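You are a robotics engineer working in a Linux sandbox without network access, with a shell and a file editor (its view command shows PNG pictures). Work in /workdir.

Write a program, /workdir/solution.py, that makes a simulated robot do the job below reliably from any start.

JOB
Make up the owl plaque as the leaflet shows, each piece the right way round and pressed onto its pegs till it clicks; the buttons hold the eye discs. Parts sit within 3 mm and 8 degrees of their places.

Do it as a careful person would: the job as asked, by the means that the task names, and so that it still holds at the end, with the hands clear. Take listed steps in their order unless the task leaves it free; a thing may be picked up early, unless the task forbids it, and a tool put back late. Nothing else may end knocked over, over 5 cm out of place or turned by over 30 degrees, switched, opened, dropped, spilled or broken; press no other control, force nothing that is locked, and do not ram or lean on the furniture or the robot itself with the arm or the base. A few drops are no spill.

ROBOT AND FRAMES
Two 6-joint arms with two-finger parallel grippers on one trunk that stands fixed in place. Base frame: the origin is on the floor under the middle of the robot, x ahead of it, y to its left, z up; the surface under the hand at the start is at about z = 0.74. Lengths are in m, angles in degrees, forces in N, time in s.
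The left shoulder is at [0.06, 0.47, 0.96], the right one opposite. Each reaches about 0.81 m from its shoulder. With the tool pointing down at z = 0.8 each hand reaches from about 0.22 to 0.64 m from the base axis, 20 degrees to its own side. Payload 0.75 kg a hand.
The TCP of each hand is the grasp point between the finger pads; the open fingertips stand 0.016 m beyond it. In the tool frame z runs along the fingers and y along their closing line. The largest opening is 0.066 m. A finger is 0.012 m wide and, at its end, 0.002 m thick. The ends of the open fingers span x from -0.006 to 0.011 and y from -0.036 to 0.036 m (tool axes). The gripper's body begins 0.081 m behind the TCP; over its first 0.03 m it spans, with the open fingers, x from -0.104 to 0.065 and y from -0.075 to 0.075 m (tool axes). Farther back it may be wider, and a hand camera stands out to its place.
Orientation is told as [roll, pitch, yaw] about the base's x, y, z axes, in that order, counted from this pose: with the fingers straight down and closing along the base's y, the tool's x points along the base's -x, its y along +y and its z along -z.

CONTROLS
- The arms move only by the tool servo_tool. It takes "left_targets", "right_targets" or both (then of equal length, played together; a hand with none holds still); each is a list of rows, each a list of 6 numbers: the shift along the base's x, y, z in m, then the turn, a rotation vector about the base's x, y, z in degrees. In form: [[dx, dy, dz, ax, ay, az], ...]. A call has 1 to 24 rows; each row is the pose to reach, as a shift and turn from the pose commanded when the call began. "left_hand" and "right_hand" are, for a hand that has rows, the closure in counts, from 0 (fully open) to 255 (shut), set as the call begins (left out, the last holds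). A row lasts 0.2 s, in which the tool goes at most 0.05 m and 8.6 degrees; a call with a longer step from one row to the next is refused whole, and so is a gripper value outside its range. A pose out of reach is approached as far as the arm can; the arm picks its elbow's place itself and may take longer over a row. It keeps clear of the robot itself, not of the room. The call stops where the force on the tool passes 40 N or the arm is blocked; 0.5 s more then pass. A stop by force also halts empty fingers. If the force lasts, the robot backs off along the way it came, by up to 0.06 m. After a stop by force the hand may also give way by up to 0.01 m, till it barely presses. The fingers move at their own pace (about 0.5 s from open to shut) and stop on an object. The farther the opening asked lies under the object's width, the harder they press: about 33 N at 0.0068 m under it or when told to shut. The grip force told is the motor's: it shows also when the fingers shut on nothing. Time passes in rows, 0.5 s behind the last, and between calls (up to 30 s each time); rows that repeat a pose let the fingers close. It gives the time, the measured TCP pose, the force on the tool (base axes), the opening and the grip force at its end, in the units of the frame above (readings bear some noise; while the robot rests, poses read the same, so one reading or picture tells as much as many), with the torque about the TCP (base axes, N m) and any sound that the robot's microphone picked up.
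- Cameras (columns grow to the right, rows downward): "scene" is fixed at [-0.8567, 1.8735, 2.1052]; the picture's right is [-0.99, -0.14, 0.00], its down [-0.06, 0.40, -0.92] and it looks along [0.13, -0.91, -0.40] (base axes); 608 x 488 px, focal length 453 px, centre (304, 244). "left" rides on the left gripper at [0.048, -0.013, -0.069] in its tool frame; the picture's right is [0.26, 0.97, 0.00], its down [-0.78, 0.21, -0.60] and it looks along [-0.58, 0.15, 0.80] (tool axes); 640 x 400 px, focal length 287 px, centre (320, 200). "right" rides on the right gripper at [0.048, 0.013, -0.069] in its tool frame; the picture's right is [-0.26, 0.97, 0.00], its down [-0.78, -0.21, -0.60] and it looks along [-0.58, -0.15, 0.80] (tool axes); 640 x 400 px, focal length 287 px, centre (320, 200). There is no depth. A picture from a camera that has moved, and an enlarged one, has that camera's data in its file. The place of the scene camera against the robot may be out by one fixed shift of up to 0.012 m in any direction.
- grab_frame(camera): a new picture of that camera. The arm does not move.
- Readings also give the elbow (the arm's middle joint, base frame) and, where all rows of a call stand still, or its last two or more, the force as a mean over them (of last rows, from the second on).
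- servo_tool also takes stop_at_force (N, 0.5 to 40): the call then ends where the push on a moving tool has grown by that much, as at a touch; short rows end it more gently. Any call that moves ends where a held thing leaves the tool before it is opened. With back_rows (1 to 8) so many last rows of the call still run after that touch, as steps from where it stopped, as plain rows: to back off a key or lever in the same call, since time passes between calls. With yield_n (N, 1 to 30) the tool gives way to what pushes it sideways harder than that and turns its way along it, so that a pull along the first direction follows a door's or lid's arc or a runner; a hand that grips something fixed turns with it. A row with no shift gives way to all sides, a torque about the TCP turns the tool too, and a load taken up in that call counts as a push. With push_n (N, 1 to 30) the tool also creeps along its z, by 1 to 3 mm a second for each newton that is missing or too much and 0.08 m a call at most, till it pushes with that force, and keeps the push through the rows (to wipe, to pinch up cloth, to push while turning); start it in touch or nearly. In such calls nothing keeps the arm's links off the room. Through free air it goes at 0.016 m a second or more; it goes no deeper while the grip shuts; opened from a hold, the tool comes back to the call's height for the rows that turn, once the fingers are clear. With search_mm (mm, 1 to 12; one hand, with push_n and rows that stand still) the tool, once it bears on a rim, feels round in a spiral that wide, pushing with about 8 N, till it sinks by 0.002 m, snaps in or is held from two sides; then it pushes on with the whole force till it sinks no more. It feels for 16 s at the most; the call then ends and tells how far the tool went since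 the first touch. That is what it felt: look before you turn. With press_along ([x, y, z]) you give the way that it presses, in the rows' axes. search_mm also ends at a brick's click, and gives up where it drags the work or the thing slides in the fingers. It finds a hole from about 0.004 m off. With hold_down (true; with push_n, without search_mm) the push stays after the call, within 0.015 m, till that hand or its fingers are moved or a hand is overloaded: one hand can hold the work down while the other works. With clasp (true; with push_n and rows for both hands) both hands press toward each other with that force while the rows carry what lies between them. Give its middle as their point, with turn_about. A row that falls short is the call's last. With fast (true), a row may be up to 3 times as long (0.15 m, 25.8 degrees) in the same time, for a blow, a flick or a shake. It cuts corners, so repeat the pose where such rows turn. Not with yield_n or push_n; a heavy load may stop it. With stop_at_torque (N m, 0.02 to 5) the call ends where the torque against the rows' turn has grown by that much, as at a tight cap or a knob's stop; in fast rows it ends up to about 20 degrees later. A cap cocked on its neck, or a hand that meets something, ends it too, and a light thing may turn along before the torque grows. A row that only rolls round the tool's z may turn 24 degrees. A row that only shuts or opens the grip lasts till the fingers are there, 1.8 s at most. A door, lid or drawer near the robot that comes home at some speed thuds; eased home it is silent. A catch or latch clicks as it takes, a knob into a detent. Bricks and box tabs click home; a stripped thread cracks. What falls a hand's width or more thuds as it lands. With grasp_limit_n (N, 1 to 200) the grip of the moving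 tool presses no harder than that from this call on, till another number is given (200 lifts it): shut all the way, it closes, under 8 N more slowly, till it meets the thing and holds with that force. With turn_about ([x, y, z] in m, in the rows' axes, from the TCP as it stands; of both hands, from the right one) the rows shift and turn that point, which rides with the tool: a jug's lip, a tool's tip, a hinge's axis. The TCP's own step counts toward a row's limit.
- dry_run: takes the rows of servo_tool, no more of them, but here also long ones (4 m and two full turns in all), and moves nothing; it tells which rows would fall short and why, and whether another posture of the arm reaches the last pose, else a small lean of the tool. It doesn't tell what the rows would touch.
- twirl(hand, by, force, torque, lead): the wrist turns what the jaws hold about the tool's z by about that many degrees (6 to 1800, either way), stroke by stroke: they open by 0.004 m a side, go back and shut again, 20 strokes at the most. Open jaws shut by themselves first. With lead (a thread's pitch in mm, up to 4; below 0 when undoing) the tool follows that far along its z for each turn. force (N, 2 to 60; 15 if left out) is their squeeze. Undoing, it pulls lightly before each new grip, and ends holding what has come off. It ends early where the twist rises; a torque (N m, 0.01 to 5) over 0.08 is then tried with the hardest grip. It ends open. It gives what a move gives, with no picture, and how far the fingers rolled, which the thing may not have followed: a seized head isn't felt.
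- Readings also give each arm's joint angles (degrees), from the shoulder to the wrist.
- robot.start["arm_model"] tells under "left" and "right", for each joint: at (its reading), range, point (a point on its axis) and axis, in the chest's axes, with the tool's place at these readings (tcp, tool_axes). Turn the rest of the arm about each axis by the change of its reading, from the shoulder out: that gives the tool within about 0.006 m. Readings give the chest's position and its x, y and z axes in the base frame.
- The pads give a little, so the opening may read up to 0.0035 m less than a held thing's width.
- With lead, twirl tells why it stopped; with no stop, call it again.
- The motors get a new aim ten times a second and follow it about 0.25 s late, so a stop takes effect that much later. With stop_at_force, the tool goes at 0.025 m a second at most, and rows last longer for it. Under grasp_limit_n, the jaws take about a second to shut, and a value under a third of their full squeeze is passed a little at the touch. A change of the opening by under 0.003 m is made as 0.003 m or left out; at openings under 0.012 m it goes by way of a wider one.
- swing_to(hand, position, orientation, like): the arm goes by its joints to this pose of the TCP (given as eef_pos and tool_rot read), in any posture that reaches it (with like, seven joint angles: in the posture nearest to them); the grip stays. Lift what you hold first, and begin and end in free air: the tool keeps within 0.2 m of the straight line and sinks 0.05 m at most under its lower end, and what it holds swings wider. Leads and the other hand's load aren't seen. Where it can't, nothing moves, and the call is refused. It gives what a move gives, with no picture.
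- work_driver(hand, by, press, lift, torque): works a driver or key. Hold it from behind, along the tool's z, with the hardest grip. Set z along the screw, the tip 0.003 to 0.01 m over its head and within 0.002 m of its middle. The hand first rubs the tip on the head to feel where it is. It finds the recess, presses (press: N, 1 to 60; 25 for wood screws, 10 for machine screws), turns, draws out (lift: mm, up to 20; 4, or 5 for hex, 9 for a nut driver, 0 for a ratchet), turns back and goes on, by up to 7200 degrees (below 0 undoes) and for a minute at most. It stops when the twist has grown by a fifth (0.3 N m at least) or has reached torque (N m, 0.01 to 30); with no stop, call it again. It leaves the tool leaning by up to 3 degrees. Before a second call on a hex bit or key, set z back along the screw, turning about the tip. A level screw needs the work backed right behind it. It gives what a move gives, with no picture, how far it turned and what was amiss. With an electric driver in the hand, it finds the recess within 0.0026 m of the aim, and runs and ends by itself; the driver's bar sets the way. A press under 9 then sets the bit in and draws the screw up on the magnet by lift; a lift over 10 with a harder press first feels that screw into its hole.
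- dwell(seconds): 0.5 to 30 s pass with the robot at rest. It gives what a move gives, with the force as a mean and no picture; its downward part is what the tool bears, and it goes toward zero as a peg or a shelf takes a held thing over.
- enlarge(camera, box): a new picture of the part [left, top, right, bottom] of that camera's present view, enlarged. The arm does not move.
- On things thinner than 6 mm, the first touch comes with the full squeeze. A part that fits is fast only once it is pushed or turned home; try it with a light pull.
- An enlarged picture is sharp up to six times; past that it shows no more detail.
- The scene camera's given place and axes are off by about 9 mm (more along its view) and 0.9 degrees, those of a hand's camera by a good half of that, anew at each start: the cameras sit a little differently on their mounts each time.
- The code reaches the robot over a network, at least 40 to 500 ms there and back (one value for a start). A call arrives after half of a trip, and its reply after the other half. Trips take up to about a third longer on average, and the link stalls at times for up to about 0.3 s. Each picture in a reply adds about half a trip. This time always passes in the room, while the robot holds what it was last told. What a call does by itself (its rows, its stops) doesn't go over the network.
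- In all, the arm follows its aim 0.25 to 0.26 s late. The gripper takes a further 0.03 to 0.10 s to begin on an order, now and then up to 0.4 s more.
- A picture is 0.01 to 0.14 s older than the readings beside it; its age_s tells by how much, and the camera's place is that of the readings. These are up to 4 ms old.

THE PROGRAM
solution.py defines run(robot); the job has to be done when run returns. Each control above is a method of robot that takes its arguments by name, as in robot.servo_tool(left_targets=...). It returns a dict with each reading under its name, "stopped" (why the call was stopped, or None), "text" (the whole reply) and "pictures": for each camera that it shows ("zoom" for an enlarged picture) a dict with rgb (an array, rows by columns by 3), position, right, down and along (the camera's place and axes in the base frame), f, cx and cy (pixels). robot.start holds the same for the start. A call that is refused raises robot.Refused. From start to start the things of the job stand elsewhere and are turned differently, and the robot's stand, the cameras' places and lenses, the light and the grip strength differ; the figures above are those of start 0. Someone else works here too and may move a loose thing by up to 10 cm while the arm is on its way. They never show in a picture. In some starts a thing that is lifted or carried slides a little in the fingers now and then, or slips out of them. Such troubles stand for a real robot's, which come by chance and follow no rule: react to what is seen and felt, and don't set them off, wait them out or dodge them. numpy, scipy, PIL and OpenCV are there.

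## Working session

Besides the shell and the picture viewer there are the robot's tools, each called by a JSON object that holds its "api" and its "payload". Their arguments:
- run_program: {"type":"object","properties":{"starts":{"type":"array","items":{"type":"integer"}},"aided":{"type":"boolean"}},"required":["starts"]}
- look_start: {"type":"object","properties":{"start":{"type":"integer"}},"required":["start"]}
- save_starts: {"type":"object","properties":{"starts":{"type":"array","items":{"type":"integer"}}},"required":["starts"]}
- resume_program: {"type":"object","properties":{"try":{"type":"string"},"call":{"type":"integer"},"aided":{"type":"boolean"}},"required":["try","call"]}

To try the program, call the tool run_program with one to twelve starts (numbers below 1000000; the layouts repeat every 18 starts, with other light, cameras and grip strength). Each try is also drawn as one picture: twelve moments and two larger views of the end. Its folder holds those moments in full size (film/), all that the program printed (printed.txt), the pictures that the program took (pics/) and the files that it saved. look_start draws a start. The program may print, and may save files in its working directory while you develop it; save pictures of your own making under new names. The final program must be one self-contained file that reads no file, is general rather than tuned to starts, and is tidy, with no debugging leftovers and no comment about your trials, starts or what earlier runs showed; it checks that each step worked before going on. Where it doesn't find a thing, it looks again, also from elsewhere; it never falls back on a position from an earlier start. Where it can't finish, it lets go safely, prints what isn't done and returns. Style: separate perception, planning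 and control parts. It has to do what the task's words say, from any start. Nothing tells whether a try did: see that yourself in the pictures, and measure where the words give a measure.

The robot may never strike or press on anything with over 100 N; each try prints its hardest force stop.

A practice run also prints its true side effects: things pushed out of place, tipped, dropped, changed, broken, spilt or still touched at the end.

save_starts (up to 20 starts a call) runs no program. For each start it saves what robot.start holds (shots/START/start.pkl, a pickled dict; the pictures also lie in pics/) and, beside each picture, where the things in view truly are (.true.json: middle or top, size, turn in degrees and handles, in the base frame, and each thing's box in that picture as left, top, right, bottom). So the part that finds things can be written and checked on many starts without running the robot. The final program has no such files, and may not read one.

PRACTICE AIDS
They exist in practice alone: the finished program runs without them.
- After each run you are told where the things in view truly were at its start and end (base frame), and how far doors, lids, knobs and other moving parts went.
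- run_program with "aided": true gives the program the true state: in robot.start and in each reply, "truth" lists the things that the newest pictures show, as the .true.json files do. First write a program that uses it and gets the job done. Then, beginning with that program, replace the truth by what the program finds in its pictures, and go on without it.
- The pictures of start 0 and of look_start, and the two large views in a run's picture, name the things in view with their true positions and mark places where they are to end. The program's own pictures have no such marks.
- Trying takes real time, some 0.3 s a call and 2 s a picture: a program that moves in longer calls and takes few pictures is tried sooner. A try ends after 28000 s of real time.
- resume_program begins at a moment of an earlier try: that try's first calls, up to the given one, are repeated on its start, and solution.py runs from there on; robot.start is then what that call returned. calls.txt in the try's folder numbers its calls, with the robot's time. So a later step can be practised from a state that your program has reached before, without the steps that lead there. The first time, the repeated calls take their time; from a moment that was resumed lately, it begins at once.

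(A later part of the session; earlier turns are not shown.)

```bash
cd /workdir; cat dev/src/20_perception.py dev/src/25_finding.py
```

```text
# ======================================================================================
# Perception
# ======================================================================================

def colour_of(rgb):
    logs = np.log(np.maximum(rgb, 0.01))
    red, green, blue = np.moveaxis(logs, -1, 0)
    return np.stack([logs.mean(axis=-1), red - blue, green - (red + blue) / 2], axis=-1)


def unlikeness(colours, mean, spread):
    return np.linalg.norm((colours - np.float32(mean)) / np.float32(spread), axis=-1)


def sample(image, pixels):
    pixels = np.float32(pixels) - 0.5
    return cv2.remap(image, pixels[..., 0], pixels[..., 1], cv2.INTER_LINEAR,
                     borderMode=cv2.BORDER_REPLICATE)


class View:
    """A hand camera's picture, balanced on the mat's colour, and the posture it was taken in."""

    def __init__(self, picture, side, joints, calibration, last_mat):
        self.side, self.joints, self.calibration = side, joints, calibration
        self.refresh()
        self.focal, self.centre = picture["f"], np.array([picture["cx"], picture["cy"]])
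        rgb = cv2.GaussianBlur(np.float32(picture["rgb"]), (0, 0), 0.6) + 8
        light, warmth, green = np.moveaxis(colour_of(cv2.blur(rgb, (5, 5))[::3, ::3]), -1, 0)
        on_mat = (green > 0.09) & (green < 0.3) & (np.abs(warmth) < 0.45) & (light > 3.9)
        if on_mat.mean() > 0.02:
            self.mat = np.median(rgb[::3, ::3][on_mat], axis=0)
        else:
            self.mat = last_mat
        # A burnt-out patch has lost its tint; a warm white suits all the pale parts.
        rgb[np.all(picture["rgb"] > [249, 249, 220], axis=-1)] *= np.float32([1.07, 1, 0.93])
        self.image = rgb / self.mat
        self.hidden = np.zeros(rgb.shape[:2], np.uint8)

    def refresh(self):
        """Take the tool's and the camera's poses from the calibration as it now stands."""
        self.tool = self.calibration.tool(self.side, self.joints)
        self.camera = self.tool @ self.calibration.mount(self.side)
        return self

    def project(self, points, camera=None):
        local = apply(inverse(self.camera if camera is None else camera), points)
        return self.centre + self.focal * local[..., :2] / np.maximum(local[..., 2:], 5 * MM)

    def without(self, hulls, margin=5):
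        """The same view with these convex bodies masked out."""
        other = copy.copy(self.refresh())
        other.hidden = self.hidden.copy()
        for hull in hulls:
            if apply(inverse(self.camera), hull)[:, 2].min() > 0:
                corners = cv2.convexHull(np.int32(self.project(hull)))
                cv2.fillConvexPoly(other.hidden, corners, 1)
                cv2.polylines(other.hidden, [corners], True, 1, 2 * margin + 1)
        return other

    def shows(self, pixels, border=3):
        height, width = self.hidden.shape
        inside = np.all((pixels > border) & (pixels < [width - border, height - border]), axis=-1)
        column, row = np.moveaxis(np.int32(pixels * inside[..., None]), -1, 0)
        return inside & (self.hidden[row, column] == 0)

    def from_above(self, colour, grid, z):
        """Per grid point at height z: 1 where the colour is seen, -1 where not, 0 where unknown."""
        pixels = self.project(np.dstack([grid, np.full(grid.shape[:2], z)]))
        colours = colour_of(sample(cv2.blur(self.image, (2, 2), anchor=(0, 0)), pixels - 0.5))
        return np.float32(np.clip(2.8 - unlikeness(colours, *colour), -1, 1) * self.shows(pixels))


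# Edges found in a picture: the part's points, the pixels and normals that they belong on, and weights.
Edges = namedtuple("Edges", "points pixels normals weights")
# A fitted pose, its edges in the first view, the share of them in sight and the share of those that agree.
Fit = namedtuple("Fit", "pose edges seen agreement")


def edge_scores(profile, outline, gap):
    """How much each step of each profile, less `gap` steps at its ends, looks like the edge sought."""
    smooth = ndimage.gaussian_filter1d(profile, 1.2, axis=1)
    red, green, blue = np.moveaxis(ndimage.gaussian_filter1d(profile, 1.4, axis=1, order=1), -1, 0)
    fade, kind = -(red + green + blue) / 3, outline.kind[:, None]
    tint = np.sqrt((0.3 * fade) ** 2 + (red - blue) ** 2 + (2 * green - red - blue) ** 2)
    slope = np.choose(kind, [tint, fade, tint, -2 * np.gradient(fade, axis=1), 2 * np.abs(fade)])
    colours = colour_of(smooth)
    unlike = unlikeness(colours, outline.mean[:, None], outline.spread[:, None])
    inner, outer = np.s_[:, :-2 * gap], np.s_[:, 2 * gap:]
    light = colours[..., 0]
    drop, dip = light[inner] - light[outer], np.minimum(light[inner], light[outer]) - light[:, gap:-gap]
    strange = (unlike[outer] - unlike[inner]) / 2.5
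    change = np.choose(kind, [strange, drop / 0.25, strange, dip / 0.15, np.abs(drop) / 0.15])
    sharpness = np.tanh(np.maximum(slope / smooth.mean(axis=-1), 0)[:, gap:-gap] / 0.03)
    return sharpness * np.clip(change, 0, 1) * np.exp(-(unlike[inner] / 4) ** 2), slope


def trace(view, outline, pose, reach):
    """Look across each visible point of a contour for its edge, up to `reach` pixels away."""
    outline = chosen(outline, view.shows(view.project(apply(pose, outline.points))))
    world = apply(pose, outline.points)
    if len(world) == 0:
        return Edges(world, np.zeros((0, 2)), np.zeros((0, 2)), np.zeros(0))
    pixels = view.project(world)
    along, out = (view.project(world + 0.1 * MM * way @ pose[:3, :3].T) - pixels
                  for way in (outline.along, outline.outward))
    along /= np.linalg.norm(along, axis=1, keepdims=True) + 1e-12
    normals = along[:, ::-1] * [1, -1]
    normals *= np.where(np.sum(normals * out, axis=1) < 0, -1, 1)[:, None]

    gap = 5
    offsets = np.arange(-2 * reach - gap, 2 * reach + gap + 1) / 2
    line = pixels[:, None] + offsets[:, None] * normals[:, None]
    profile = sum(sample(view.image, line + side * along[:, None]) for side in (-1, 0, 1)) / 3
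    score, slope = edge_scores(profile, outline, gap)
    before, middle, after = (slope[:, gap + k:len(offsets) - gap + k] for k in (-1, 0, 1))
    score *= (middle >= before) & (middle > after) & view.shows(line[:, gap:-gap])
    best = np.argmax(score * np.exp(-(offsets[gap:-gap] / reach) ** 2), axis=1)
    pick = np.arange(len(best)), best
    bend = np.minimum(before[pick] - 2 * middle[pick] + after[pick], -1e-9)
    where = offsets[gap + best] + np.clip((before[pick] - after[pick]) / (2 * bend), -0.5, 0.5) / 2
    edges = Edges(outline.points, pixels + where[:, None] * normals, normals, np.minimum(score[pick] / 0.4, 1))
    # A print shows only on one face, a groove or a crease only in the right light: missing, they count as unseen.
    return chosen(edges, (outline.kind < PRINT) | (edges.weights > 0.4))


def misses(view, edges, pose, camera=None):
    """By how many pixels the edges lie outside those of the part at this pose."""
    return np.sum((edges.pixels - view.project(apply(pose, edges.points), camera)) * edges.normals, axis=1)


def fit(views, outline_from, pose, spread, reach=3 * MM, prior=None):
    """Settle a part's pose on its edges; `spread` is how far it may stray from `prior`, in its own axes."""
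    prior, spread = pose if prior is None else prior, np.array(spread)
    scale = np.mean([view.focal / np.linalg.norm(pose[:3, 3] - view.camera[:3, 3]) for view in views])
    noise = np.hypot(0.4, 0.15 * MM * scale)
    trust = 0.25 / noise ** 2

    def all_misses(at):
        return np.concatenate([misses(view, edges, at) for view, edges in zip(views, traces)])

    pixels, reaches = reach * scale, [2, 2]
    while pixels > 2.5:
        reaches.insert(-2, int(np.ceil(pixels)))
        pixels *= 0.6
    for pixels in reaches:
        outlines = [outline_from(apply(inverse(pose), view.camera[:3, 3])) for view in views]
        traces = [trace(view, outline, pose, pixels) for view, outline in zip(views, outlines)]
        strengths = np.concatenate([edges.weights for edges in traces])
        for width in max(pixels / 2, noise), max(pixels / 3, noise), max(pixels / 4, noise):
            error = all_misses(pose)
            slopes = np.stack([(error - all_misses(nudge(pose, 1e-6 * axis))) / 1e-6 for axis in np.eye(6)], axis=1)
            weights = strengths / (1 + (error / width / 1.5) ** 2) ** 2 * trust
            normal = slopes.T @ (weights[:, None] * slopes) + np.diag(spread ** -2)
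            pose = nudge(pose, np.linalg.solve(normal, slopes.T @ (weights * error)
                                               + step_between(pose, prior) / spread ** 2))
    agreeing = strengths * np.exp(-(all_misses(pose) / (2.5 * noise)) ** 4)
    first = traces[0]._replace(weights=agreeing[:len(traces[0].weights)] * trust)
    return Fit(pose, first, len(agreeing) / sum(len(outline.points) for outline in outlines),
               agreeing.sum() / max(len(agreeing), 8))


def grid_around(centre, half_size, cell):
    return np.dstack(np.meshgrid(*(np.arange(c - h, c + h, cell)
                                   for c, h in zip(centre, np.broadcast_to(half_size, 2)))))


def stencil(outline, yaw, cell, band):
    """Weights that answer to a band inside a turned outline against a band outside it."""
    half = int((np.linalg.norm(outline, axis=1).max() + band) / cell) + 2
    corners = apply(flat(0, 0, yaw, 0), at_height(outline, 0))[:, :2] / cell + half
    mask = np.zeros((2 * half + 1,) * 2, np.uint8)
    cv2.fillPoly(mask, [np.int32(np.round(corners * 16))], 1, shift=4)
    inside, outside = (m & (cv2.distanceTransform(np.uint8(m), cv2.DIST_L2, 3) <= band / cell)
                       for m in (mask == 1, mask == 0))
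    return np.float32(inside / inside.sum() - outside / outside.sum()) / 2


def search(view, shape, centre, half_size, z=TABLE_Z, count=3):
    """Rough poses of a shape lying flat at height z near `centre`, the likeliest first."""
    cell = np.clip(shape.radius / 25, 1.2 * MM, 3 * MM)
    grid = grid_around(centre, np.add(half_size, shape.radius), cell)
    evidence = view.from_above(shape.colour, grid, z + shape.height / 2)
    if np.sum(evidence > 0.5) * cell ** 2 < 0.2 * cv2.contourArea(np.float32(shape.outline)):
        return []
    yaws = [0] if shape.round else np.arange(0, 360, 5 if shape is BOARD else 10) * DEG
    band = np.clip(shape.radius / 6, 5 * MM, 12 * MM)
    scores = np.stack([cv2.filter2D(evidence, -1, stencil(shape.outline, yaw, cell, band),
                                    borderType=cv2.BORDER_CONSTANT) for yaw in yaws])
    poses = []
    for _ in range(count):
        turn, row, column = np.unravel_index(np.argmax(scores), scores.shape)
        if scores[turn, row, column] < 0.2:
            break
        poses.append(flat(*grid[row, column], yaws[turn], z))
        alike = np.abs(wrap(np.array(yaws) - yaws[turn])) < 40 * DEG
        near = np.linalg.norm(grid - grid[row, column], axis=-1) < max(shape.radius * 0.6, 12 * MM)
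        scores[alike[:, None, None] & near] = 0
    return poses


LEAST_SEEN = 0.02


def convincing(found, seen=0.3, agreement=0.6):
    return bool(found is not None and found.seen >= seen and found.agreement >= agreement)


def merit(found):
    return found.agreement * min(found.seen + 0.3, 1)


def lying_spread(shape, lean):
    """How freely a lying part is fitted; `lean` holds the doubts about its height and two tilts."""
    return np.r_[0.02, 0.02, lean, 1e-4 if shape.round else 0.3]


def find_all(view, shape, centre, half_size, lean, count=4):
    """The well-fitting poses of a shape that lies on the mat near `centre`, the best first."""
    reach = 12 * MM if shape is BOARD else 5 * MM
    fits = [fit([view], shape.seen_from, pose, lying_spread(shape, lean), reach)
            for pose in search(view, shape, centre, half_size, TABLE_Z, count)]
    return sorted(filter(convincing, fits), key=merit, reverse=True)


def track(view, shape, pose, lean, half_size):
    """The shape where it is expected, a little way off if it has been pushed, or else within `half_size`."""
    def settled(shifts):
        fits = [fit([view], shape.seen_from, pose @ flat(x, y, 0, 0), lying_spread(shape, lean)) for x, y in shifts]
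        return [found for found in fits if convincing(found, LEAST_SEEN)]

    fits = settled([(0, 0)])
    for more in (lambda: settled(oval(0, 4, 4, 6)), lambda: find_all(view, shape, pose[:2, 3], half_size, lean)):
        if not any(found.agreement > 0.8 for found in fits):
            fits += more()
    return max(fits, key=lambda found: found.agreement + 0.05 * (found is fits[0]), default=None)


def find_propped(views, shape, centre, half_size, likely):
    """Poses of a piece that may lie at any height and tilt, fitted to several views at once, the best first."""
    starts = likely + [pose for view in views for z in (0, 10 * MM, 20 * MM)
                       for pose in search(view, shape, centre, half_size, TABLE_Z + z)]
    spread = [0.02, 0.02, 0.02, 0.4, 0.4, 1e-4 if shape.round else 0.4]
    fits = [fit(views, shape.seen_from, pose, spread, 8 * MM) for pose in starts]
    return sorted(filter(convincing, fits), key=merit, reverse=True)


def find_held(view, shape, grasp, pinch):
    """A held piece's fit in the tool's axes, and whether it has slid or swung since it had the pose `grasp`."""
    pads = flat(pinch.x, pinch.y, pinch.yaw, shape.height / 2)

    def outline_from(eye):
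        return carried(shape.seen_from(apply(pads, eye), lifted=True), inverse(pads))

    def settle(slide, x_doubt, z_doubt, swing_doubt):
        spread = [x_doubt, 0.7 * MM, z_doubt, DEG, swing_doubt, 1e-4 if shape.round else 3 * DEG]
        found = fit([view], outline_from, view.tool @ grasp @ pads @ slide, spread, 4 * MM)
        return found._replace(pose=inverse(view.tool) @ found.pose @ inverse(pads))

    def support(found):
        return len(found.edges.points) * (found.agreement - 0.4)

    firm = settle(frame(), MM, 0.3 * MM, DEG)
    loose = [settle(frame((0, 0, z * MM), (0, swing * DEG, 0)), 0.7 * MM, 1.5 * MM, 8 * DEG)
             for z, swing in ((0, 0), (-3, 0), (0, 12), (0, -12), (0, 26), (0, -26))]
    if max(found.agreement for found in loose + [firm]) < 0.7:
        loose += [settle(frame((x * MM, 0, 0)), 4 * MM, MM, 5 * DEG) for x in (-8, -3, 3, 8)]
    slid = max(loose, key=support)
    has_slid = support(slid) > support(firm) + 0.2 * len(firm.edges.points)
    return slid if has_slid else firm, has_slid


def socket_lights(view, shape, pose):
    """For each socket's spot that is in sight, the brightness of the spot and of the face around it."""
    for x in shape.sockets_mm:
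        pixels = view.project(apply(pose, [at_height(oval(x, size, size, 16), shape.height) for size in (1.2, 5.5)]))
        if view.shows(pixels).all():
            spot, around = colour_of(sample(view.image, pixels))[..., 0]
            yield np.percentile(spot, 85), np.percentile(around, 25)


def shows_underside(view, shape, pose):
    return any(shape.is_socket(*lights) for lights in socket_lights(view, shape, pose))


def find_patches(views, shape, centre, half_size):
    """Poses, with x across them, of patches of about a piece's colour and size, the largest first."""
    cell = 1.5 * MM
    grid = grid_around(centre, half_size, cell)
    votes = np.array([view.from_above(shape.colour, grid, TABLE_Z + 8 * MM) for view in views])
    agreed = (np.sum(votes > 0, axis=0) >= 2) & (votes.sum(axis=0) > np.abs(votes).sum(axis=0) / 2)
    labels = ndimage.label(agreed)[0]
    areas = np.bincount(labels.ravel()) * cell ** 2
    for label in np.argsort(-areas):
        if 0.5 < areas[label] / (shape.radius * shape.height) < 6:
            points = grid[labels == label]
            across = np.linalg.eigh(np.cov(points.T))[1][:, 0]
            yield flat(*points.mean(axis=0), np.arctan2(across[1], across[0]))


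def find_fingers(view, opening):
    outline = finger_contour(opening)
    starts = [(0, 0, 0), (6, 0, 0), (-6, 0, 0), (0, 6, 0), (0, -6, 0)]
    return max((fit([view], lambda eye: outline, view.tool @ frame(np.array(start) * MM),
                    [6 * MM] * 3 + [0.5 * DEG] * 3, 8 * MM, view.tool) for start in starts), key=merit)


def find_leaflet(views):
    """The pose of the middle of the leaflet's foot, with x pointing away from the robot, or None."""
    cell, band = 4 * MM, 0.02
    grid = grid_around((0.6, 0), (0.3, 0.7), cell)
    paper, mat = (np.clip(sum(np.maximum(view.from_above(colour, grid, TABLE_Z), 0) for view in views), 0, 1)
                  for colour in (PAPER, MAT))
    window = grid_around((0, 0), (20.5 * cell, 64.5 * cell), cell) + cell / 2
    best = 0.25, None
    for yaw in np.arange(-20, 20.1, 1.5) * DEG:
        ahead, aside = np.moveaxis(window @ flat(0, 0, yaw)[:2, :2], -1, 0)
        within = np.abs(aside) < LEAFLET_SIZE[1] / 2
        sheet = within & (ahead > 0) & (ahead < band)
        around = (np.abs(aside) < LEAFLET_SIZE[1] / 2 + band) & (np.abs(ahead) < band) & ~sheet
        weights = np.float32(sheet / sheet.sum() - around / around.sum()) / 4
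        score = cv2.filter2D(paper - mat, -1, weights, borderType=cv2.BORDER_CONSTANT)
        if score.max() > best[0]:
            best = score.max(), flat(*grid[np.unravel_index(score.argmax(), score.shape)], yaw)
    return best[1]
```

```bash
cd /workdir; cat dev/src/30_model.py dev/src/35_scene.py
```

```text
# ======================================================================================
# Kinematics and calibration
# ======================================================================================

def camera_pose(picture):
    axes = np.array([picture["right"], picture["down"], picture["along"]]).T
    return frame(picture["position"], Rotation.from_matrix(axes).as_rotvec())


def tool_pose(reply, side):
    turn = Rotation.from_euler("xyz", reply[side + "_tool_rot"], degrees=True).as_rotvec()
    return frame(reply[side + "_eef_pos"], turn) @ TOOL_DOWN


class Kinematics:
    """An arm's six turning joints as the robot's own model gives them; works on stacks of poses too."""
    JOINTS = [0, 1, 3, 4, 5, 6]
    SHOULDER, ELBOW, PITCH, ROLL = 1, 2, 4, 5

    def __init__(self, start, side):
        model = start["arm_model"][side]
        chest = frame(start["chest position"], Rotation.from_matrix(np.array(start["chest axes"]).T).as_rotvec())
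        self.home, self.limits = (np.array(model[key])[self.JOINTS] * DEG for key in ("at", "range"))
        self.points = apply(chest, np.array(model["point"])[self.JOINTS])
        axes = np.array(model["axis"])[self.JOINTS] @ chest[:3, :3].T
        self.axes = axes / np.linalg.norm(axes, axis=1, keepdims=True)
        self.twists = np.zeros((6, 4, 4))
        self.twists[:, :3, :3] = np.cross(np.eye(3), self.axes[:, None])
        self.twists[:, :3, 3] = np.cross(self.points, self.axes)
        self.tool = chest @ frame(model["tcp"], Rotation.from_matrix(np.array(model["tool_axes"]).T).as_rotvec())
        self.mount = inverse(self.tool) @ camera_pose(start["pictures"][side])

    def _links(self, joints):
        angles = (joints - self.home)[..., None, None]
        turns = np.eye(4) + np.sin(angles) * self.twists + (1 - np.cos(angles)) * (self.twists @ self.twists)
        return list(itertools.accumulate(np.moveaxis(turns, -3, 0), np.matmul))

    def pose(self, joints):
        return self._links(joints)[-1] @ self.tool

    def jacobian(self, joints):
        links = np.stack(self._links(joints), axis=-3)
        tip = (links[..., -1:, :, :] @ self.tool)[..., :3, 3]
        axes, points = ((links[..., :3, :3] @ vectors[:, :, None])[..., 0] for vectors in (self.axes, self.points))
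        return np.swapaxes(np.concatenate([np.cross(axes, tip - points - links[..., :3, 3]), axes], axis=-1), -1, -2)

    def guess(self, goal):
        """Rough joint angles, elbow up, for a pose with the fingers pointing down."""
        reach = goal[..., :3, 3] - 0.2 * goal[..., :3, 2] - self.points[self.SHOULDER]
        bearing, sense = np.arctan2(reach[..., 1], reach[..., 0]), np.sign(self.axes[0, 2])
        elbow = 2 * np.arccos(np.minimum(np.linalg.norm(reach, axis=-1) / 0.606, 0.98))
        return np.stack([sense * bearing, 1.3 - elbow / 2, elbow, 0 * elbow, 1.8 - elbow / 2,
                         wrap(sense * (bearing - yaw_of(goal @ TOOL_DOWN)))], axis=-1)

    def solve(self, goal, joints):
        """Joint angles near the given ones that reach the pose; not numbers where none do."""
        scale = np.array([1, 1, 1, 0.2, 0.2, 0.2])
        for _ in range(10):
            error = gap_to(self.pose(joints), goal) * scale
            reached = np.linalg.norm(error, axis=-1, keepdims=True) < 1e-5
            if reached.all():
                break
            slopes = self.jacobian(joints) * scale[:, None]
            across = np.swapaxes(slopes, -1, -2)
            step = np.linalg.solve(across @ slopes + 1e-6 * np.eye(6), across @ error[..., None])[..., 0]
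            joints = joints + step * 0.4 / np.maximum(np.abs(step).max(axis=-1, keepdims=True), 0.4)
        return np.where(reached, joints, np.nan)

    def read(self, reply, side):
        """The joint angles of a reply, sharpened by its more finely given tool position."""
        joints = np.array(reply[side + "_joint angles"])[self.JOINTS] * DEG
        weights = np.array([14, 14, 14, 1, 1, 1])
        slopes = np.vstack([self.jacobian(joints) * weights[:, None], np.eye(6)])
        error = np.r_[gap_to(self.pose(joints), tool_pose(reply, side)) * weights, np.zeros(6)]
        return joints + np.linalg.lstsq(slopes, error, rcond=None)[0]


class Calibration:
    """A Kalman filter over both arms' errors and the poses of the board and of the piece to be picked.

    An arm has an offset at each joint, a small further error that holds only near the posture of its
    last picture, and a shift and turn of its camera on the mount.
    """
    SLOTS = {"left": np.arange(18), "right": np.arange(18, 36),
             "board": np.arange(36, 39), "piece": np.arange(39, 42)}
    OFFSETS, LOCAL, MOUNT = slice(0, 6), slice(6, 12), slice(12, 18)
    ARM_DOUBT = np.r_[np.array([1.5, 2, 2, 3, 3, 3]) * DEG, np.full(6, 0.08 * DEG),
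                      np.array([3.5, 3.5, 7]) * MM, np.full(3, 0.5 * DEG)]
    THING_DOUBT = np.array([0.05, 0.05, 0.3])

    def __init__(self, arms):
        self.arms = arms
        self.state = np.zeros(42)
        self.covariance = np.diag(np.r_[np.tile(self.ARM_DOUBT, 2), np.tile(self.THING_DOUBT, 2)] ** 2)
        self.last_posture = {side: arm.home for side, arm in arms.items()}
        self.origins = {"board": flat(0, 0, 0), "piece": flat(0, 0, 0)}

    def _nearness(self, side, joints):
        return np.exp(-np.linalg.norm(joints - self.last_posture[side], axis=-1, keepdims=True) / (25 * DEG))

    def joint_errors(self, side, joints, state=None):
        errors = (self.state if state is None else state)[self.SLOTS[side]]
        return errors[self.OFFSETS] + self._nearness(side, joints) * errors[self.LOCAL]

    def tool(self, side, joints, state=None):
        return self.arms[side].pose(joints + self.joint_errors(side, joints, state))

    def mount(self, side, state=None):
        return nudge(self.arms[side].mount, (self.state if state is None else state)[self.SLOTS[side]][self.MOUNT])

    def camera(self, side, joints, state=None):
        return self.tool(side, joints, state) @ self.mount(side, state)

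    def thing(self, name, state=None):
        return self.origins[name] @ flat(*(self.state if state is None else state)[self.SLOTS[name]], 0)

    def arrive(self, side, joints):
        """Note the posture of a new picture: the local errors fade with the way gone since the last."""
        local, nearness = self.SLOTS[side][self.LOCAL], self._nearness(side, joints)
        self.state[local] *= nearness
        self.covariance[local] *= nearness
        self.covariance[:, local] *= nearness
        self.covariance[local, local] += (1 - nearness ** 2) * self.ARM_DOUBT[self.LOCAL] ** 2
        self.last_posture[side] = joints

    def restart(self, name, pose):
        """Forget what was known of a thing; from now on it is sought in the plane of this pose."""
        slot = self.SLOTS[name]
        self.origins[name], self.state[slot] = pose, 0
        self.covariance[slot] = self.covariance[:, slot] = 0
        self.covariance[slot, slot] = self.THING_DOUBT ** 2

    def loosen(self, name):
        """The thing has been touched and may have shifted a little."""
        slot = self.SLOTS[name]
        self.covariance[slot, slot] += np.array([2 * MM, 2 * MM, 1.5 * DEG]) ** 2

    def _doubt(self, view, pose_from, indices):
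        """By how much a thing may seem displaced in a picture, in its own axes."""
        pose = pose_from(self.state)
        slopes = self._slopes(lambda state: step_between(
            pose, view.camera @ inverse(self.camera(view.side, view.joints, state)) @ pose_from(state)),
            self.state, indices)[1]
        return np.sqrt(np.diag(slopes @ self.covariance @ slopes.T))

    def lean(self, view, pose):
        """How far the height and the two tilts of a thing lying at this pose may seem to be out."""
        doubt = self._doubt(view, lambda state: pose, self.SLOTS[view.side])
        return 1.5 * doubt[2:5] + [0.3 * MM, 0.05 * DEG, 0.05 * DEG]

    def see_thing(self, view, name, found):
        """Take in the edges of the board or the piece; one that has been moved is started afresh."""
        indices = np.r_[self.SLOTS[view.side], self.SLOTS[name]]
        doubt = self._doubt(view, lambda state: self.thing(name, state), indices)[[0, 1, 5]]
        jump = step_between(self.thing(name), found.pose)[[0, 1, 5]]
        if np.any(np.abs(jump) > np.minimum(3 * doubt + [MM, MM, DEG], [0.05, 0.05, 0.2])):
            self.restart(name, self.thing(name) @ flat(*jump, 0))
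        self._update(lambda state: misses(view, found.edges, self.thing(name, state),
                                          self.camera(view.side, view.joints, state)), found.edges.weights, indices)

    def see_fingers(self, view, found):
        self._update(lambda state: misses(view, found.edges, view.tool, view.tool @ self.mount(view.side, state)),
                     found.edges.weights, self.SLOTS[view.side][self.MOUNT])

    @staticmethod
    def _slopes(function, state, indices):
        value = function(state)
        slopes = np.zeros((len(value), len(state)))
        for index in indices:
            slopes[:, index] = (function(state + 1e-6 * np.eye(len(state))[index]) - value) / 1e-6
        return value, slopes

    def _update(self, errors, weights, indices):
        known, state = np.linalg.inv(self.covariance), self.state
        for _ in range(3):
            value, slopes = self._slopes(errors, state, indices)
            total = known + slopes.T @ (weights[:, None] * slopes)
            state = state - np.linalg.solve(total, slopes.T @ (weights * value) + known @ (state - self.state))
        covariance = np.linalg.inv(total)
        # A large correction rests on a rough linearisation, so a little of it stays in doubt.
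        self.covariance = (covariance + covariance.T) / 2 + np.diag((0.03 * (state - self.state)) ** 2)
        self.state = state


# ======================================================================================
# The scene
# ======================================================================================

def hulls_of(things):
    return [apply(thing.pose, thing.shape.corners) for thing in things]


def footprint(shape):
    return at_height(resample(shape.outline, 6 * MM)[0], 0)


def room_among(points, things):
    """Each point's distance from the nearest of the things."""
    room = np.full(points.shape[:-1], 0.05)
    for thing in things:
        local = apply(inverse(thing.pose), points)
        near = np.linalg.norm(local[..., :2], axis=-1) < thing.shape.radius + 0.05
        room[near] = np.minimum(room[near], thing.shape.room(local[near]))
    return room


def equal_poses(thing):
    """The poses, turned about its middle, in which a piece looks the same."""
    turns = np.arange(0, 360, 20 if thing.shape.round else 180 if thing.shape is PERCH else 360)
    return np.array([turned(thing.pose, turn * DEG) for turn in turns])


def levelled(pose):
    return flat(*pose[:2, 3], yaw_of(pose))


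def is_propped(pose):
    """Whether a piece lies on something else than the mat."""
    return pose[2, 3] > TABLE_Z + 2 * MM or tilt_of(pose) > 4 * DEG


def much_the_same(first, second):
    """Whether a piece lies with the same face up and so nearly alike that the same grip will do."""
    step = step_between(first.pose, second.pose) * [1, 1, 1, 0, 0, 0.05]
    return first.upturned == second.upturned and np.linalg.norm(step) < 15 * MM


class Scene:
    """Where the leaflet, the board and the pieces are, and which places have been filled."""
    MIDDLE, HALF_SIZE, CELL = (0.44, 0.0), (0.30, 0.56), 5 * MM
    GRID = grid_around(MIDDLE, HALF_SIZE, CELL)

    def __init__(self, calibration):
        self.calibration = calibration
        self.leaflet = None
        self.board_found = False
        self.loose, self.filled = [], []
        self.bare_mat = np.zeros(self.GRID.shape[:2], bool)
        # The piece in the fingers, in the tool's axes; its pose there since it was grasped or last slid; the pinch.
        self.held = self.grasp = self.pinch = None

    @property
    def board(self):
        return self.calibration.thing("board")

    def seated(self):
        return [Thing(place.shape, self.board @ place.pose) for place in self.filled]

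    def others(self, piece):
        return [thing for thing in self.loose if thing is not piece]

    def obstacles(self, piece=None):
        pegs = [peg._replace(pose=self.board @ peg.pose) for peg in PEGS]
        return [Thing(BOARD, self.board)] + pegs + self.seated() + self.others(piece)

    def missing(self, shape):
        """How many pieces of a shape are neither on the plaque nor known to lie anywhere."""
        return sum(place.shape is shape for place in PLACES) - sum(
            thing.shape is shape for thing in self.loose + self.filled)

    def on_bare_mat(self, points):
        cells = np.int32(np.round((points[..., :2] - self.GRID[0, 0]) / self.CELL))
        column, row = np.moveaxis(np.clip(cells, 0, np.array(self.bare_mat.shape[::-1]) - 1), -1, 0)
        return self.bare_mat[row, column]

    def _without_leaflet(self, view):
        if self.leaflet is None:
            return view.refresh()
        depth, width, height = LEAFLET_SIZE
        corners = [(x, y, z) for x, z in ((0, 0), (depth / 3, height / 3)) for y in (-width / 2, width / 2)]
        return view.without([apply(self.leaflet, corners)], margin=0)

    def see_board(self, view):
        """Look for the board, where it was or anywhere else, and calibrate on it."""
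        clear = view.without(hulls_of([Thing(self.held.shape, view.tool @ self.held.pose)] if self.held else []))
        if self.board_found:
            lean = self.calibration.lean(clear, self.board)
            found = track(clear.without(hulls_of(self.seated())), BOARD, self.board, lean, 0.12)
        else:
            lean = self.calibration.lean(clear, flat(*self.MIDDLE, 0))
            found = next(iter(find_all(clear, BOARD, self.MIDDLE, self.HALF_SIZE, lean)), None)
        if not convincing(found, LEAST_SEEN if self.board_found else 0.35):
            return False
        if not self.board_found:
            self.calibration.restart("board", levelled(found.pose))
        self.calibration.see_thing(clear, "board", found)
        self.board_found = True
        view.refresh()
        return True

    def see_piece(self, view, piece):
        """Bring a loose piece up to date from this view and return it; one that is gone is forgotten."""
        self.loose = self.others(piece)
        clear = view.without(hulls_of(self.loose), margin=0)
        lean = self.calibration.lean(clear, piece.pose)
        if is_propped(piece.pose):
            found = fit([clear], piece.shape.seen_from, piece.pose,
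                        lying_spread(piece.shape, lean + [0.5 * MM, 2 * DEG, 2 * DEG]))
        else:
            found = track(clear.without(hulls_of(self.seated()), margin=0), piece.shape, piece.pose, lean, 0.12)
        if not convincing(found) or any(other.shape is piece.shape and distance(other.pose, found.pose) < 12 * MM
                                        for other in self.loose):
            return None
        self.calibration.see_thing(clear, "piece", found)
        view.refresh()
        pose = self.calibration.thing("piece")
        self.loose.append(Thing(piece.shape, pose, piece.upturned or shows_underside(view, piece.shape, pose)))
        return self.loose[-1]

    def take(self, piece, pose_in_tool, pinch):
        self.loose = self.others(piece)
        self.held, self.grasp, self.pinch = piece._replace(pose=pose_in_tool), pose_in_tool, pinch

    def see_held(self, view):
        """Bring the held piece's pose up to date; returns whether it was seen."""
        found, has_slid = find_held(view.refresh(), self.held.shape, self.grasp, self.pinch)
        if found.agreement < 0.45:
            return False
        self.held = self.held._replace(pose=found.pose)
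        if has_slid:
            self.grasp = found.pose
        return True

    def is_at(self, piece, place):
        """Whether a piece sits on the pegs of a place, pressed home or not."""
        seat = self.board @ place.pose
        turn = 0 if piece.shape.round else np.abs(wrap(yaw_of(equal_poses(piece)) - yaw_of(seat))).min()
        return distance(piece.pose, seat) < 3 * MM and abs(piece.pose[2, 3] - seat[2, 3]) < 3.5 * MM and turn < 7 * DEG

    def see_seated(self, view, place):
        """Whether the view shows a piece at its place on the board."""
        clear = view.without(hulls_of(thing for thing in self.seated() if thing.shape is not DISC), margin=0)
        found = fit([clear], place.shape.seen_from, raised(self.board @ place.pose, MM),
                    lying_spread(place.shape, [1.5 * MM, 2 * DEG, 2 * DEG]))
        return convincing(found, agreement=0.4) and self.is_at(Thing(place.shape, found.pose), place)

    def take_stock(self, views):
        """Note the bare mat, and add the missing pieces that lie on it, each from the view that shows it best."""
        sightings = []
        for view in views:
            clear = self._without_leaflet(view.without(hulls_of(self.seated() + self.loose), margin=0))
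            self.bare_mat |= clear.from_above(MAT, self.GRID, TABLE_Z) > 0
            lean = self.calibration.lean(clear, flat(*self.MIDDLE, 0))
            for shape in filter(self.missing, PIECES):
                for found in find_all(clear, shape, self.MIDDLE, self.HALF_SIZE, lean, self.missing(shape) + 2):
                    sightings.append((merit(found), Thing(shape, levelled(found.pose))))
        for _, thing in sorted(sightings, key=lambda sighting: -sighting[0]):
            room = room_among(apply(thing.pose, footprint(thing.shape)), self.obstacles())
            if self.missing(thing.shape) and room.min() > 2 * MM:
                self.loose.append(thing)

    def patches(self, views, shape, centre=MIDDLE, half_size=HALF_SIZE):
        """Spots amid bare mat, with x across them, where a missing piece may be though its outline is not seen."""
        known = hulls_of([Thing(BOARD, self.board)] + self.seated() + self.loose)
        clear = [self._without_leaflet(view.without(known)) for view in views]
        around = at_height(oval(0, shape.radius / MM + 15, shape.radius / MM + 15), 0)
        return [spot for spot in find_patches(clear, shape, centre, half_size)
                if self.on_bare_mat(apply(spot, around)).mean() > 0.6]

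    def find_fallen(self, views, shape, centre):
        """Add a missing piece that lies on or against other things near `centre`; returns whether one was found."""
        known = [thing for thing in self.loose + self.seated() if thing.shape is shape]
        seats = [self.board @ place.pose for place in PLACES if place.shape is shape]
        for found in find_propped([self._without_leaflet(view) for view in views], shape, centre, 0.12, seats):
            if all(distance(found.pose, thing.pose) > 8 * MM for thing in known):
                self.loose.append(Thing(shape, found.pose if is_propped(found.pose) else levelled(found.pose)))
                return True
        return False
```

```bash
cd /workdir; cat dev/src/40_planning.py
```

```text
# ======================================================================================
# Planning
# ======================================================================================

class Trouble(Exception):
    """A step did not work out."""


SIDES = ("left", "right")
TIP_CLEARANCE = 2.5 * MM
CARRY_HEIGHT = 48 * MM
# At this height the fingertips pass over a lying piece and meet one that stands on its edge.
SWEEP_HEIGHT = 13 * MM
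# How far below a piece's place the arm is aimed while it presses.
PRESS_DEPTH = 12 * MM
# How much wider than a piece the fingers open to take it, and to let it go.
PICK_MARGIN, RELEASE_MARGIN = 14 * MM, 7 * MM
# How much narrower than a piece the fingers are set to hold it firmly, and to let it swing.
FIRM_SQUEEZE, LIGHT_SQUEEZE = 9 * MM, 1.5 * MM
TILTS = np.array([0, 8, -8, 16, -16, 24, -24, 32]) * DEG
# A piece is turned over by taking it with the first lean and standing it on the mat with the second.
TURNING_TILT, LAYING_TILT = TILTS[-1], -45 * DEG
ROCKS = np.array([0, 2.5, -2.5, 5, -5]) * MM


# The tool's pose, and the points that its fingertips sweep, in the axes of a piece.
Stance = namedtuple("Stance", "pose fingers")


class Grip:
    """One hand's pinch on a piece, leaning about its closing line by `tilt`.

    To reach farther the hand may also come in leaning sideways: as the pads shut they then rock the
    piece onto one edge, lifting the other by `rock`.
    """

    def __init__(self, side, pinch, tilt, rock):
        self.side, self.pinch, self.tilt, self.rock = side, pinch, tilt, rock
        self.cost = (tilt / ((20 if tilt > 0 else 16) * DEG)) ** 2 + abs(rock) / (2.5 * MM)
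        self.axes = flat(pinch.x, pinch.y, pinch.yaw, 0)
        edge = self.axes @ frame((0, -np.sign(rock) * pinch.width / 2, 0))
        self.rocked = edge @ frame(turn=(rock / pinch.width, 0, 0)) @ inverse(edge)
        height = TIP_CLEARANCE + FINGERTIP_WIDTH / 2 * abs(np.sin(tilt)) + (FINGERTIP - PADS)[2] * np.cos(tilt)
        self.leaving = Stance(self._pointing(height, PADS), self._fingers(RELEASE_MARGIN))
        self.taking = Stance(self.rocked @ self.leaving.pose, apply(self.rocked, self._fingers(PICK_MARGIN)))

    def _pointing(self, height, point):
        return raised(self.axes, height) @ frame(turn=(0, self.tilt, 0)) @ TOOL_DOWN @ frame(-point)

    def _fingers(self, margin):
        half = self.pinch.width / 2
        section = [(half, 0), (half + margin / 2 + 1.5 * MM, 0), (half + margin / 2 + 5 * MM, 5 * MM)]
        return apply(self.axes, [(x, sign * y, TIP_CLEARANCE + z) for x in (-8 * MM, 0, 8 * MM)
                                 for y, z in section for sign in (1, -1)])

    def pressing(self, shape):
        """The tool's pose at which the shut fingertips' lowest corner touches the piece midway over its pegs."""
        corner = FINGERTIP - [np.sign(self.tilt) * FINGERTIP_WIDTH / 2, 0, 0]
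        return frame((shape.seat_middle - self.pinch.x, -self.pinch.y, 0)) @ self._pointing(shape.height, corner)


GRIPS = {shape: [Grip(*way) for way in itertools.product(SIDES, ways, TILTS, ROCKS[:1] if shape.round else ROCKS)]
         for shape, ways in PINCHES.items()}

# A piece is taken at `source` (its pose, or an equal one) to `goal`: on the board if for a place, else on the mat.
Transfer = namedtuple("Transfer", "cost action grip piece source goal place", defaults=[None, None])
PUT_ON, PRESS, LAY_DOWN, TURN_OVER, DRAG = "put on", "press", "lay down", "turn over", "drag"


def viewpoint(target, yaw, tilt, way):
    """The tool's pose from which its fingers point at the target from this far away."""
    return frame(target, (0, 0, yaw)) @ frame(turn=(0, tilt, 0)) @ TOOL_DOWN @ frame((0, 0, -way))


def off_platform(points):
    return np.maximum(points[..., 0] - PLATFORM_FRONT, points[..., 2] - PLATFORM_TOP)


def penalty(value, good, bad):
    """0 on the good side of `good`, rising to 1 at `bad`, and endless beyond."""
    share = (value - good) / (bad - good)
    return np.where(share <= 1, np.maximum(share, 0) ** 2, np.inf)


class Planner:
    """Chooses hands, grips and paths that the arms reach and that keep clear of the leaflet and the robot."""
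    RELAY_COST, DRAG_COST, SLIDE_COST, TROUBLE_COST, HOPELESS_COST = 2.0, 2.5, 0.7, 0.7, 100
    DRAGS = at_height(oval(0, 30, 30, 12), 0)
    SPOTS = grid_around((0.39, 0), (0.16, 0.34), 0.03).reshape(-1, 2)
    # How far ahead and up a path may leave the direct way, in the order of preference.
    DETOURS = np.array([(0, 0), (20, 0), (-40, 13), (45, 0), (70, 0), (-80, 27), (-120, 40), (0, 45), (45, 45),
                        (-160, 53), (0, 90)]) * MM

    def __init__(self, calibration, scene):
        self.calibration, self.scene = calibration, scene
        self.leaflet_margin = 30 * MM
        self.troubles = []

    # ---- postures ----

    def _joints(self, side, tools, near=None):
        arm = self.calibration.arms[side]
        joints = arm.solve(tools, arm.guess(tools) if near is None else near)
        joints = joints - self.calibration.joint_errors(side, joints - self.calibration.joint_errors(side, joints))
        if near is None:
            joints[..., arm.ROLL] = wrap(joints[..., arm.ROLL])
        return joints

    def joints_for(self, side, tools, near=None):
        """The joint readings at which the tool truly stands at a pose."""
        joints = self._joints(side, tools, near)
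        if np.isnan(joints).any():
            raise Trouble(f"a pose is out of the {side} arm's reach")
        return joints

    def _lowest_parts(self):
        """The fingertips and what they hold, in the tool's axes."""
        return np.vstack([FINGERTIP] + hulls_of([self.scene.held] if self.scene.held else []))

    def leaflet_room(self, tools):
        if self.scene.leaflet is None:
            return np.ones(tools.shape[:-2])
        points = np.vstack([GRIPPER_BODY, self._lowest_parts()] + finger_hulls(FULL_OPENING))
        x, y, z = np.moveaxis(apply_each(inverse(self.scene.leaflet) @ tools, points), -1, 0)
        depth, width, height = LEAFLET_SIZE
        off_face = (z * depth - x * height) / np.hypot(depth, height)
        return np.max([off_face, np.abs(y) - width / 2, z - height], axis=0).min(axis=-1) - self.leaflet_margin

    def _body_room(self, side, joints, opening):
        """How far the gripper stays from the robot's platform and pedestal, as the robot reckons it."""
        arm = self.calibration.arms[side]
        points = apply_each(arm.pose(joints), np.vstack([GRIPPER_BODY] + finger_hulls(opening)))
        off_axis = np.linalg.norm(points[..., :2] - arm.points[0, :2], axis=-1)
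        off_pedestal = np.maximum(off_axis - PEDESTAL_RADIUS, points[..., 2] - PEDESTAL_TOP)
        return np.minimum(off_platform(points), off_pedestal).min(axis=-1)

    def strain(self, side, tools, opening=FULL_OPENING):
        """How awkward poses are for an arm: 0 if easy, endless if out of reach or too near to something."""
        arm, joints = self.calibration.arms[side], self._joints(side, tools)
        spare = np.minimum(joints - arm.limits[:, 0], arm.limits[:, 1] - joints).min(axis=-1)
        return (4 * penalty(self.leaflet_room(tools), 25 * MM, -10 * MM)
                + 4 * penalty(self._body_room(side, joints, opening), 15 * MM, 0)
                + 1.5 * penalty(spare, 20 * DEG, 5 * DEG)
                + 3 * penalty(joints[..., arm.ELBOW], 60 * DEG, 20 * DEG)
                + penalty(joints[..., arm.PITCH], 100 * DEG, 114 * DEG)
                + penalty(joints[..., arm.PITCH], 35 * DEG, 12 * DEG)
                + 0.15 * penalty(np.abs(joints[..., arm.ROLL]), 0, np.pi))

    def views_of(self, side, target):
        """Near views of a point, turned and leaning differently."""
        views = []
        for yaws, tilts, way in (((-40, -20, 0), (0, 15), 0.16), ((100, 80, 60), (10, 20, 0), 0.10),
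                                 ((-120, -100, -80), (10, 20, 0), 0.12), ((-20, 0, -50), (-12, 0, 20), 0.08)):
            options = np.array([viewpoint(target, yaw * DEG * (1 if side == "left" else -1), tilt * DEG, way)
                                for tilt in tilts for yaw in yaws])
            views.extend(options[self.strain(side, options) < 1.5][:1])
        return views

    # ---- transfers ----

    def _grip_costs(self, grips, poses, obstacles, taking):
        """The cost of taking or leaving a piece with each grip in each of the poses."""
        stances = [grip.taking if taking else grip.leaving for grip in grips]
        tools = poses @ np.array([stance.pose for stance in stances])[:, None]
        fingers = apply_each(poses, np.array([stance.fingers for stance in stances])[:, None])
        room = np.minimum(room_among(fingers, obstacles), 2 * (fingers[..., 2] - TABLE_Z)).min(axis=-1)
        costs = 3 * penalty(room, 5 * MM, -4 * MM) + (8 * penalty(room, 0, -4 * MM) if taking else 0)
        opening = grips[0].pinch.width + PICK_MARGIN
        for side in SIDES:
            usable = np.isfinite(costs) & np.array([grip.side == side for grip in grips])[:, None]
            for height, weight in (0 if taking else -PRESS_DEPTH, 1), (CARRY_HEIGHT, 0.2):
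                costs[usable] += weight * self.strain(side, raised(tools[usable], height), opening)
        return costs

    def _own_costs(self, grips):
        """What the grips cost anywhere; one that has given trouble is less welcome."""
        return np.array([grip.cost + self.TROUBLE_COST * self.troubles.count(grip) for grip in grips])

    def _grip_options(self, thing, obstacles, taking):
        """For each grip, its cost at a piece and the equal pose in which it is least."""
        poses = equal_poses(thing)
        costs = self._grip_costs(GRIPS[thing.shape], poses, obstacles, taking)
        return costs.min(axis=1), poses[costs.argmin(axis=1)]

    def free_spots(self, shape, obstacles):
        """Poses on the bare mat with room for a piece, by spot and by turn, and which of them are free."""
        poses = np.array([[flat(x, y, yaw * DEG) for yaw in range(0, 360, 30)] for x, y in self.SPOTS])
        points = apply_each(poses, footprint(shape))
        free = (room_among(points, obstacles).min(axis=-1) > 18 * MM) & self.scene.on_bare_mat(points).all(axis=-1)
        if self.scene.leaflet is not None:
            free &= apply(inverse(self.scene.leaflet), points)[..., 0].max(axis=-1) < -30 * MM
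        return poses, free

    def _relay(self, piece, picking, sources, placing):
        """The best way to lay a piece where it can be taken up again for its place."""
        grips, obstacles = GRIPS[piece.shape], self.scene.obstacles(piece)
        poses, free = self.free_spots(piece.shape, obstacles)
        legs = []
        for costs, taking in (picking, False), (placing, True):
            totals = costs + self._own_costs(grips)
            few = np.argsort(totals)[:4]
            table = np.full((len(few),) + free.shape, np.inf)
            table[:, free] = self._grip_costs([grips[i] for i in few], poses[free], obstacles, taking)
            table += totals[few, None, None]
            legs.append((few, table))
        (few, there), (_, onward) = legs
        onward = onward.min(axis=(0, 2))[:, None] if piece.shape.round else onward.min(axis=0)
        totals = there + onward + self.RELAY_COST
        index, spot, turn = np.unravel_index(totals.argmin(), totals.shape)
        return Transfer(totals.min(), LAY_DOWN, grips[few[index]], piece, sources[few[index]], poses[spot, turn])

    def _drags(self, piece, placing):
        """The ways to draw a hemmed-in piece into the open with the shut fingertips on its top."""
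        grips, obstacles, sources = GRIPS[piece.shape], self.scene.obstacles(piece), equal_poses(piece)
        level = [grip for grip in grips if grip.rock == 0]
        tools = sources @ np.array([grip.pressing(piece.shape) for grip in level])[:, None]
        lefts = np.array([grip.side == "left" for grip in level])[:, None]
        costs = np.where(lefts, *(self.strain(side, tools, 0) for side in SIDES)) + self._own_costs(level)[:, None]
        index, turn = np.unravel_index(costs.argmin(), costs.shape)
        for shift in self.DRAGS:
            way = np.array([frame(share * shift) @ sources[turn] for share in np.linspace(0, 1, 7)])
            room = room_among(apply_each(way, footprint(piece.shape)), obstacles).min(axis=-1)
            if room.min() > min(room[0], 4 * MM) - MM:
                picking = self._grip_options(piece._replace(pose=way[-1]), obstacles, taking=True)[0]
                onward = min(np.min(picking + placing + self._own_costs(grips)),
                             np.min(picking + self._own_costs(grips)) + self.RELAY_COST + placing.min())
                cost = self.DRAG_COST + costs.min() / 2 + onward
                yield Transfer(cost, DRAG, level[index], piece, way[0], way[-1])

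    def _route(self, piece, place):
        """The next move that brings a piece to its place, with the cost of the whole way."""
        grips, obstacles = GRIPS[piece.shape], self.scene.obstacles(piece)
        picking, sources = self._grip_options(piece, obstacles, taking=True)
        placing, goals = self._grip_options(piece._replace(pose=self.scene.board @ place.pose), obstacles, False)
        action = PRESS if self.scene.is_at(piece, place) else TURN_OVER if piece.upturned else PUT_ON
        if action == TURN_OVER:
            placing = np.array([0 if grip.tilt == TURNING_TILT and grip.rock == 0 else np.inf for grip in grips])
        totals = placing + self._own_costs(grips) + (0 if action == PRESS else picking)
        best = totals.argmin()
        goal = inverse(self.scene.board) @ goals[best]
        routes = [Transfer(totals[best], action, grips[best], piece, sources[best], goal, place)]
        if action == PRESS:
            return routes[0]._replace(cost=totals[best] - self.HOPELESS_COST)
        if totals[best] > self.RELAY_COST:
            routes.append(self._relay(piece, picking, sources, placing))
        if np.min(picking + self._own_costs(grips)) > self.DRAG_COST:
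            routes.extend(self._drags(piece, placing))
        return min(routes, key=lambda route: route.cost)

    def next_transfer(self, places):
        """Pair the loose pieces with these places, all for the same shape, and return the easiest move."""
        pieces = [piece for piece in self.scene.loose if piece.shape is places[0].shape]
        routes = [[self._route(piece, place) for place in places] for piece in pieces]
        pairing = min(([row[column] for row, column in zip(routes, order)]
                       for order in itertools.permutations(range(len(places)))),
                      key=lambda moves: sum(min(move.cost, self.HOPELESS_COST) for move in moves))
        move = min(pairing, key=lambda option: option.cost)
        if move.cost == np.inf:
            raise Trouble(f"neither arm can take the {places[0].shape.name} to its place")
        return move

    def board_shift(self, place, drawn):
        """How far to slide the board from the robot, or back, for this place; it has been `drawn` so far."""
        grips, shifts = GRIPS[place.shape], np.arange(-drawn, 0.1 - drawn, 0.01)
        poses = equal_poses(Thing(place.shape, self.scene.board @ place.pose))
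        costs = np.array([np.min(self._grip_costs(grips, frame((shift, 0, 0)) @ poses, [], taking=False)
                                 + self._own_costs(grips)[:, None]) for shift in shifts])
        costs += 5 * (drawn + shifts) + self.SLIDE_COST * (1.0 * (np.abs(shifts) > 5 * MM) + (drawn + shifts > 0.035))
        return shifts[costs.argmin()]

    def slide(self, shift):
        """The hand that best slides the board by its middle peg, and its pose on the board."""
        grips, peg = GRIPS[PEG], Thing(PEG, self.scene.board @ MIDDLE_PEG)
        poses = equal_poses(peg)
        costs = self._own_costs(grips)[:, None] + sum(
            self._grip_costs(grips, frame((way, 0, 0)) @ poses, [], taking=True) for way in (0, shift))
        if costs.min() == np.inf:
            raise Trouble("neither arm can slide the board")
        index, turn = np.unravel_index(costs.argmin(), costs.shape)
        return grips[index].side, inverse(self.scene.board) @ poses[turn] @ grips[index].taking.pose

    def sweep(self, across):
        """The hand, and its first and last pose, to pass its shut fingertips over a spot, best along its x."""
        options, obstacles = [], self.scene.obstacles()
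        for side, turn, yaw, tilt in itertools.product(SIDES, np.arange(0, 360, 30) * DEG, (90 * DEG, -90 * DEG),
                                                       TILTS[[0, 3, 4]]):
            way = np.array([turned(across, turn) @ flat(x * MM, 0, 0, SWEEP_HEIGHT) for x in (-22, -11, 0, 11)])
            tools = way @ viewpoint((0, 0, 0), yaw, tilt, 0) @ frame(-FINGERTIP)
            room = room_among(apply_each(tools, np.vstack(finger_hulls(0))), obstacles).min()
            cost = self.strain(side, tools, 0).max() + penalty(room, 20 * MM, 2 * MM) + abs(tilt)
            options.append((cost + 4 * np.sin(turn) ** 2, side, tools[0], tools[-1]))
        cost, *best = min(options, key=lambda option: option[0])
        if cost == np.inf:
            raise Trouble("there is no room to push a standing piece over")
        return best

    def spot_for_held(self, side, tool):
        """The nearest easy pose on the mat for the piece in a hand."""
        return self._easiest_spot(side, tool, inverse(self.scene.held.pose)[None])

    def _easiest_spot(self, side, tool, way):
        """The free pose for the held piece at which the tool passes most easily through the poses of `way`."""
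        shape, obstacles = self.scene.held.shape, self.scene.obstacles()
        poses, free = self.free_spots(shape, obstacles)
        tools = poses[free] @ way[:, None]
        room = room_among(apply_each(tools, GRIPPER_BODY), obstacles).min(axis=-1)
        costs = (self.strain(side, tools) + penalty(room, 30 * MM, 10 * MM)).max(axis=0)
        costs += np.linalg.norm(gap_to(tools[0], tool) * [5, 5, 5, 0.3, 0.3, 0.3], axis=-1)
        if not np.isfinite(costs).any():
            raise Trouble(f"there is no room to lay the {shape.name} down")
        return poses[free][costs.argmin()]

    def turning_way(self, side, tool):
        """The tool's poses that swing the held piece over its lower end, and the pose in which it then lies."""
        shape, pinch = self.scene.held.shape, self.scene.pinch
        length = -apply(inverse(flat(pinch.x, pinch.y, pinch.yaw)), shape.corners)[:, 0].min()
        pads = flat(pinch.x, -pinch.y, np.pi - pinch.yaw, 0)
        arc = [((length + 20 * MM) * (0.9 - np.sin(angle)), 0, max(length * np.cos(angle), 10 * MM))
               for angle in np.linspace(0, 65 * DEG, 12)]
        way = np.array([pads @ frame(point, (0, LAYING_TILT, 0)) @ TOOL_DOWN @ frame(-PADS) for point in arc])
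        spot = self._easiest_spot(side, tool, way[[0, -1]])
        return spot @ way, spot

    # ---- paths ----

    def line(self, side, start, tool):
        """Joint rows that take the tool straight to a near pose."""
        origin = self.calibration.tool(side, start)
        step = step_between(origin, tool)
        count = int(np.linalg.norm(step[:3]) / (15 * MM)) + 1
        return self.joints_for(side, np.array([nudge(origin, step * (k + 1) / count) for k in range(count)]),
                               np.tile(start, (count, 1)))

    def path(self, side, start, goal, opening):
        """Joint rows from one posture to another, by a detour if the leaflet or the robot's body asks for one."""
        best = np.inf, None
        for detour in self.DETOURS:
            stops = [self._aside(side, end, *detour) for end in (start, goal)] if detour.any() else []
            rows = np.vstack([self._leg(side, *ends) for ends in itertools.pairwise([start, *stops, goal])])
            shortfall = self._shortfall(side, np.vstack([start, rows]), opening)
            if shortfall < 2 * MM:
                return rows
            if shortfall < best[0]:
                best = shortfall, rows
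        return best[1]

    def _shortfall(self, side, rows, opening):
        """How much nearer than at its ends a path brings the hand or its load to the leaflet or the robot."""
        tools = self.calibration.tool(side, rows)
        rooms = np.array([self.leaflet_room(tools), self._body_room(side, rows, opening),
                          off_platform(apply_each(tools, self._lowest_parts())).min(axis=-1)])
        return np.max(rooms[:, [0, -1]].min(axis=1, initial=15 * MM) - rooms.min(axis=1))

    def _aside(self, side, joints, ahead, up):
        arm = self.calibration.arms[side]
        pose = arm.pose(joints)
        moved = arm.solve(frame((max(ahead, min(0.27 - pose[0, 3], 0)), 0, up)) @ pose, joints)
        return np.where(np.isnan(moved), joints, moved)

    def _leg(self, side, start, goal):
        """Rows that turn the joints evenly while the height of the hand's lowest point changes evenly too."""
        arm = self.calibration.arms[side]
        poses = arm.pose(np.linspace(start, goal, 9))
        steps = gap_to(poses[:-1], poses[1:])
        count = int(8 * max(np.linalg.norm(steps[:, :3], axis=1).max() / 0.033,
                            np.linalg.norm(steps[:, 3:], axis=1).max() / (7.5 * DEG))) + 1
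        rows = np.linspace(start, goal, count + 1)
        heights = apply_each(self.calibration.tool(side, rows), self._lowest_parts())[..., 2].min(axis=1)
        poses = arm.pose(rows)
        poses[:, 2, 3] += np.linspace(heights[0], heights[-1], count + 1) - heights
        level = arm.solve(poses, rows)
        return np.where(np.isnan(level), rows, level)[1:]
```

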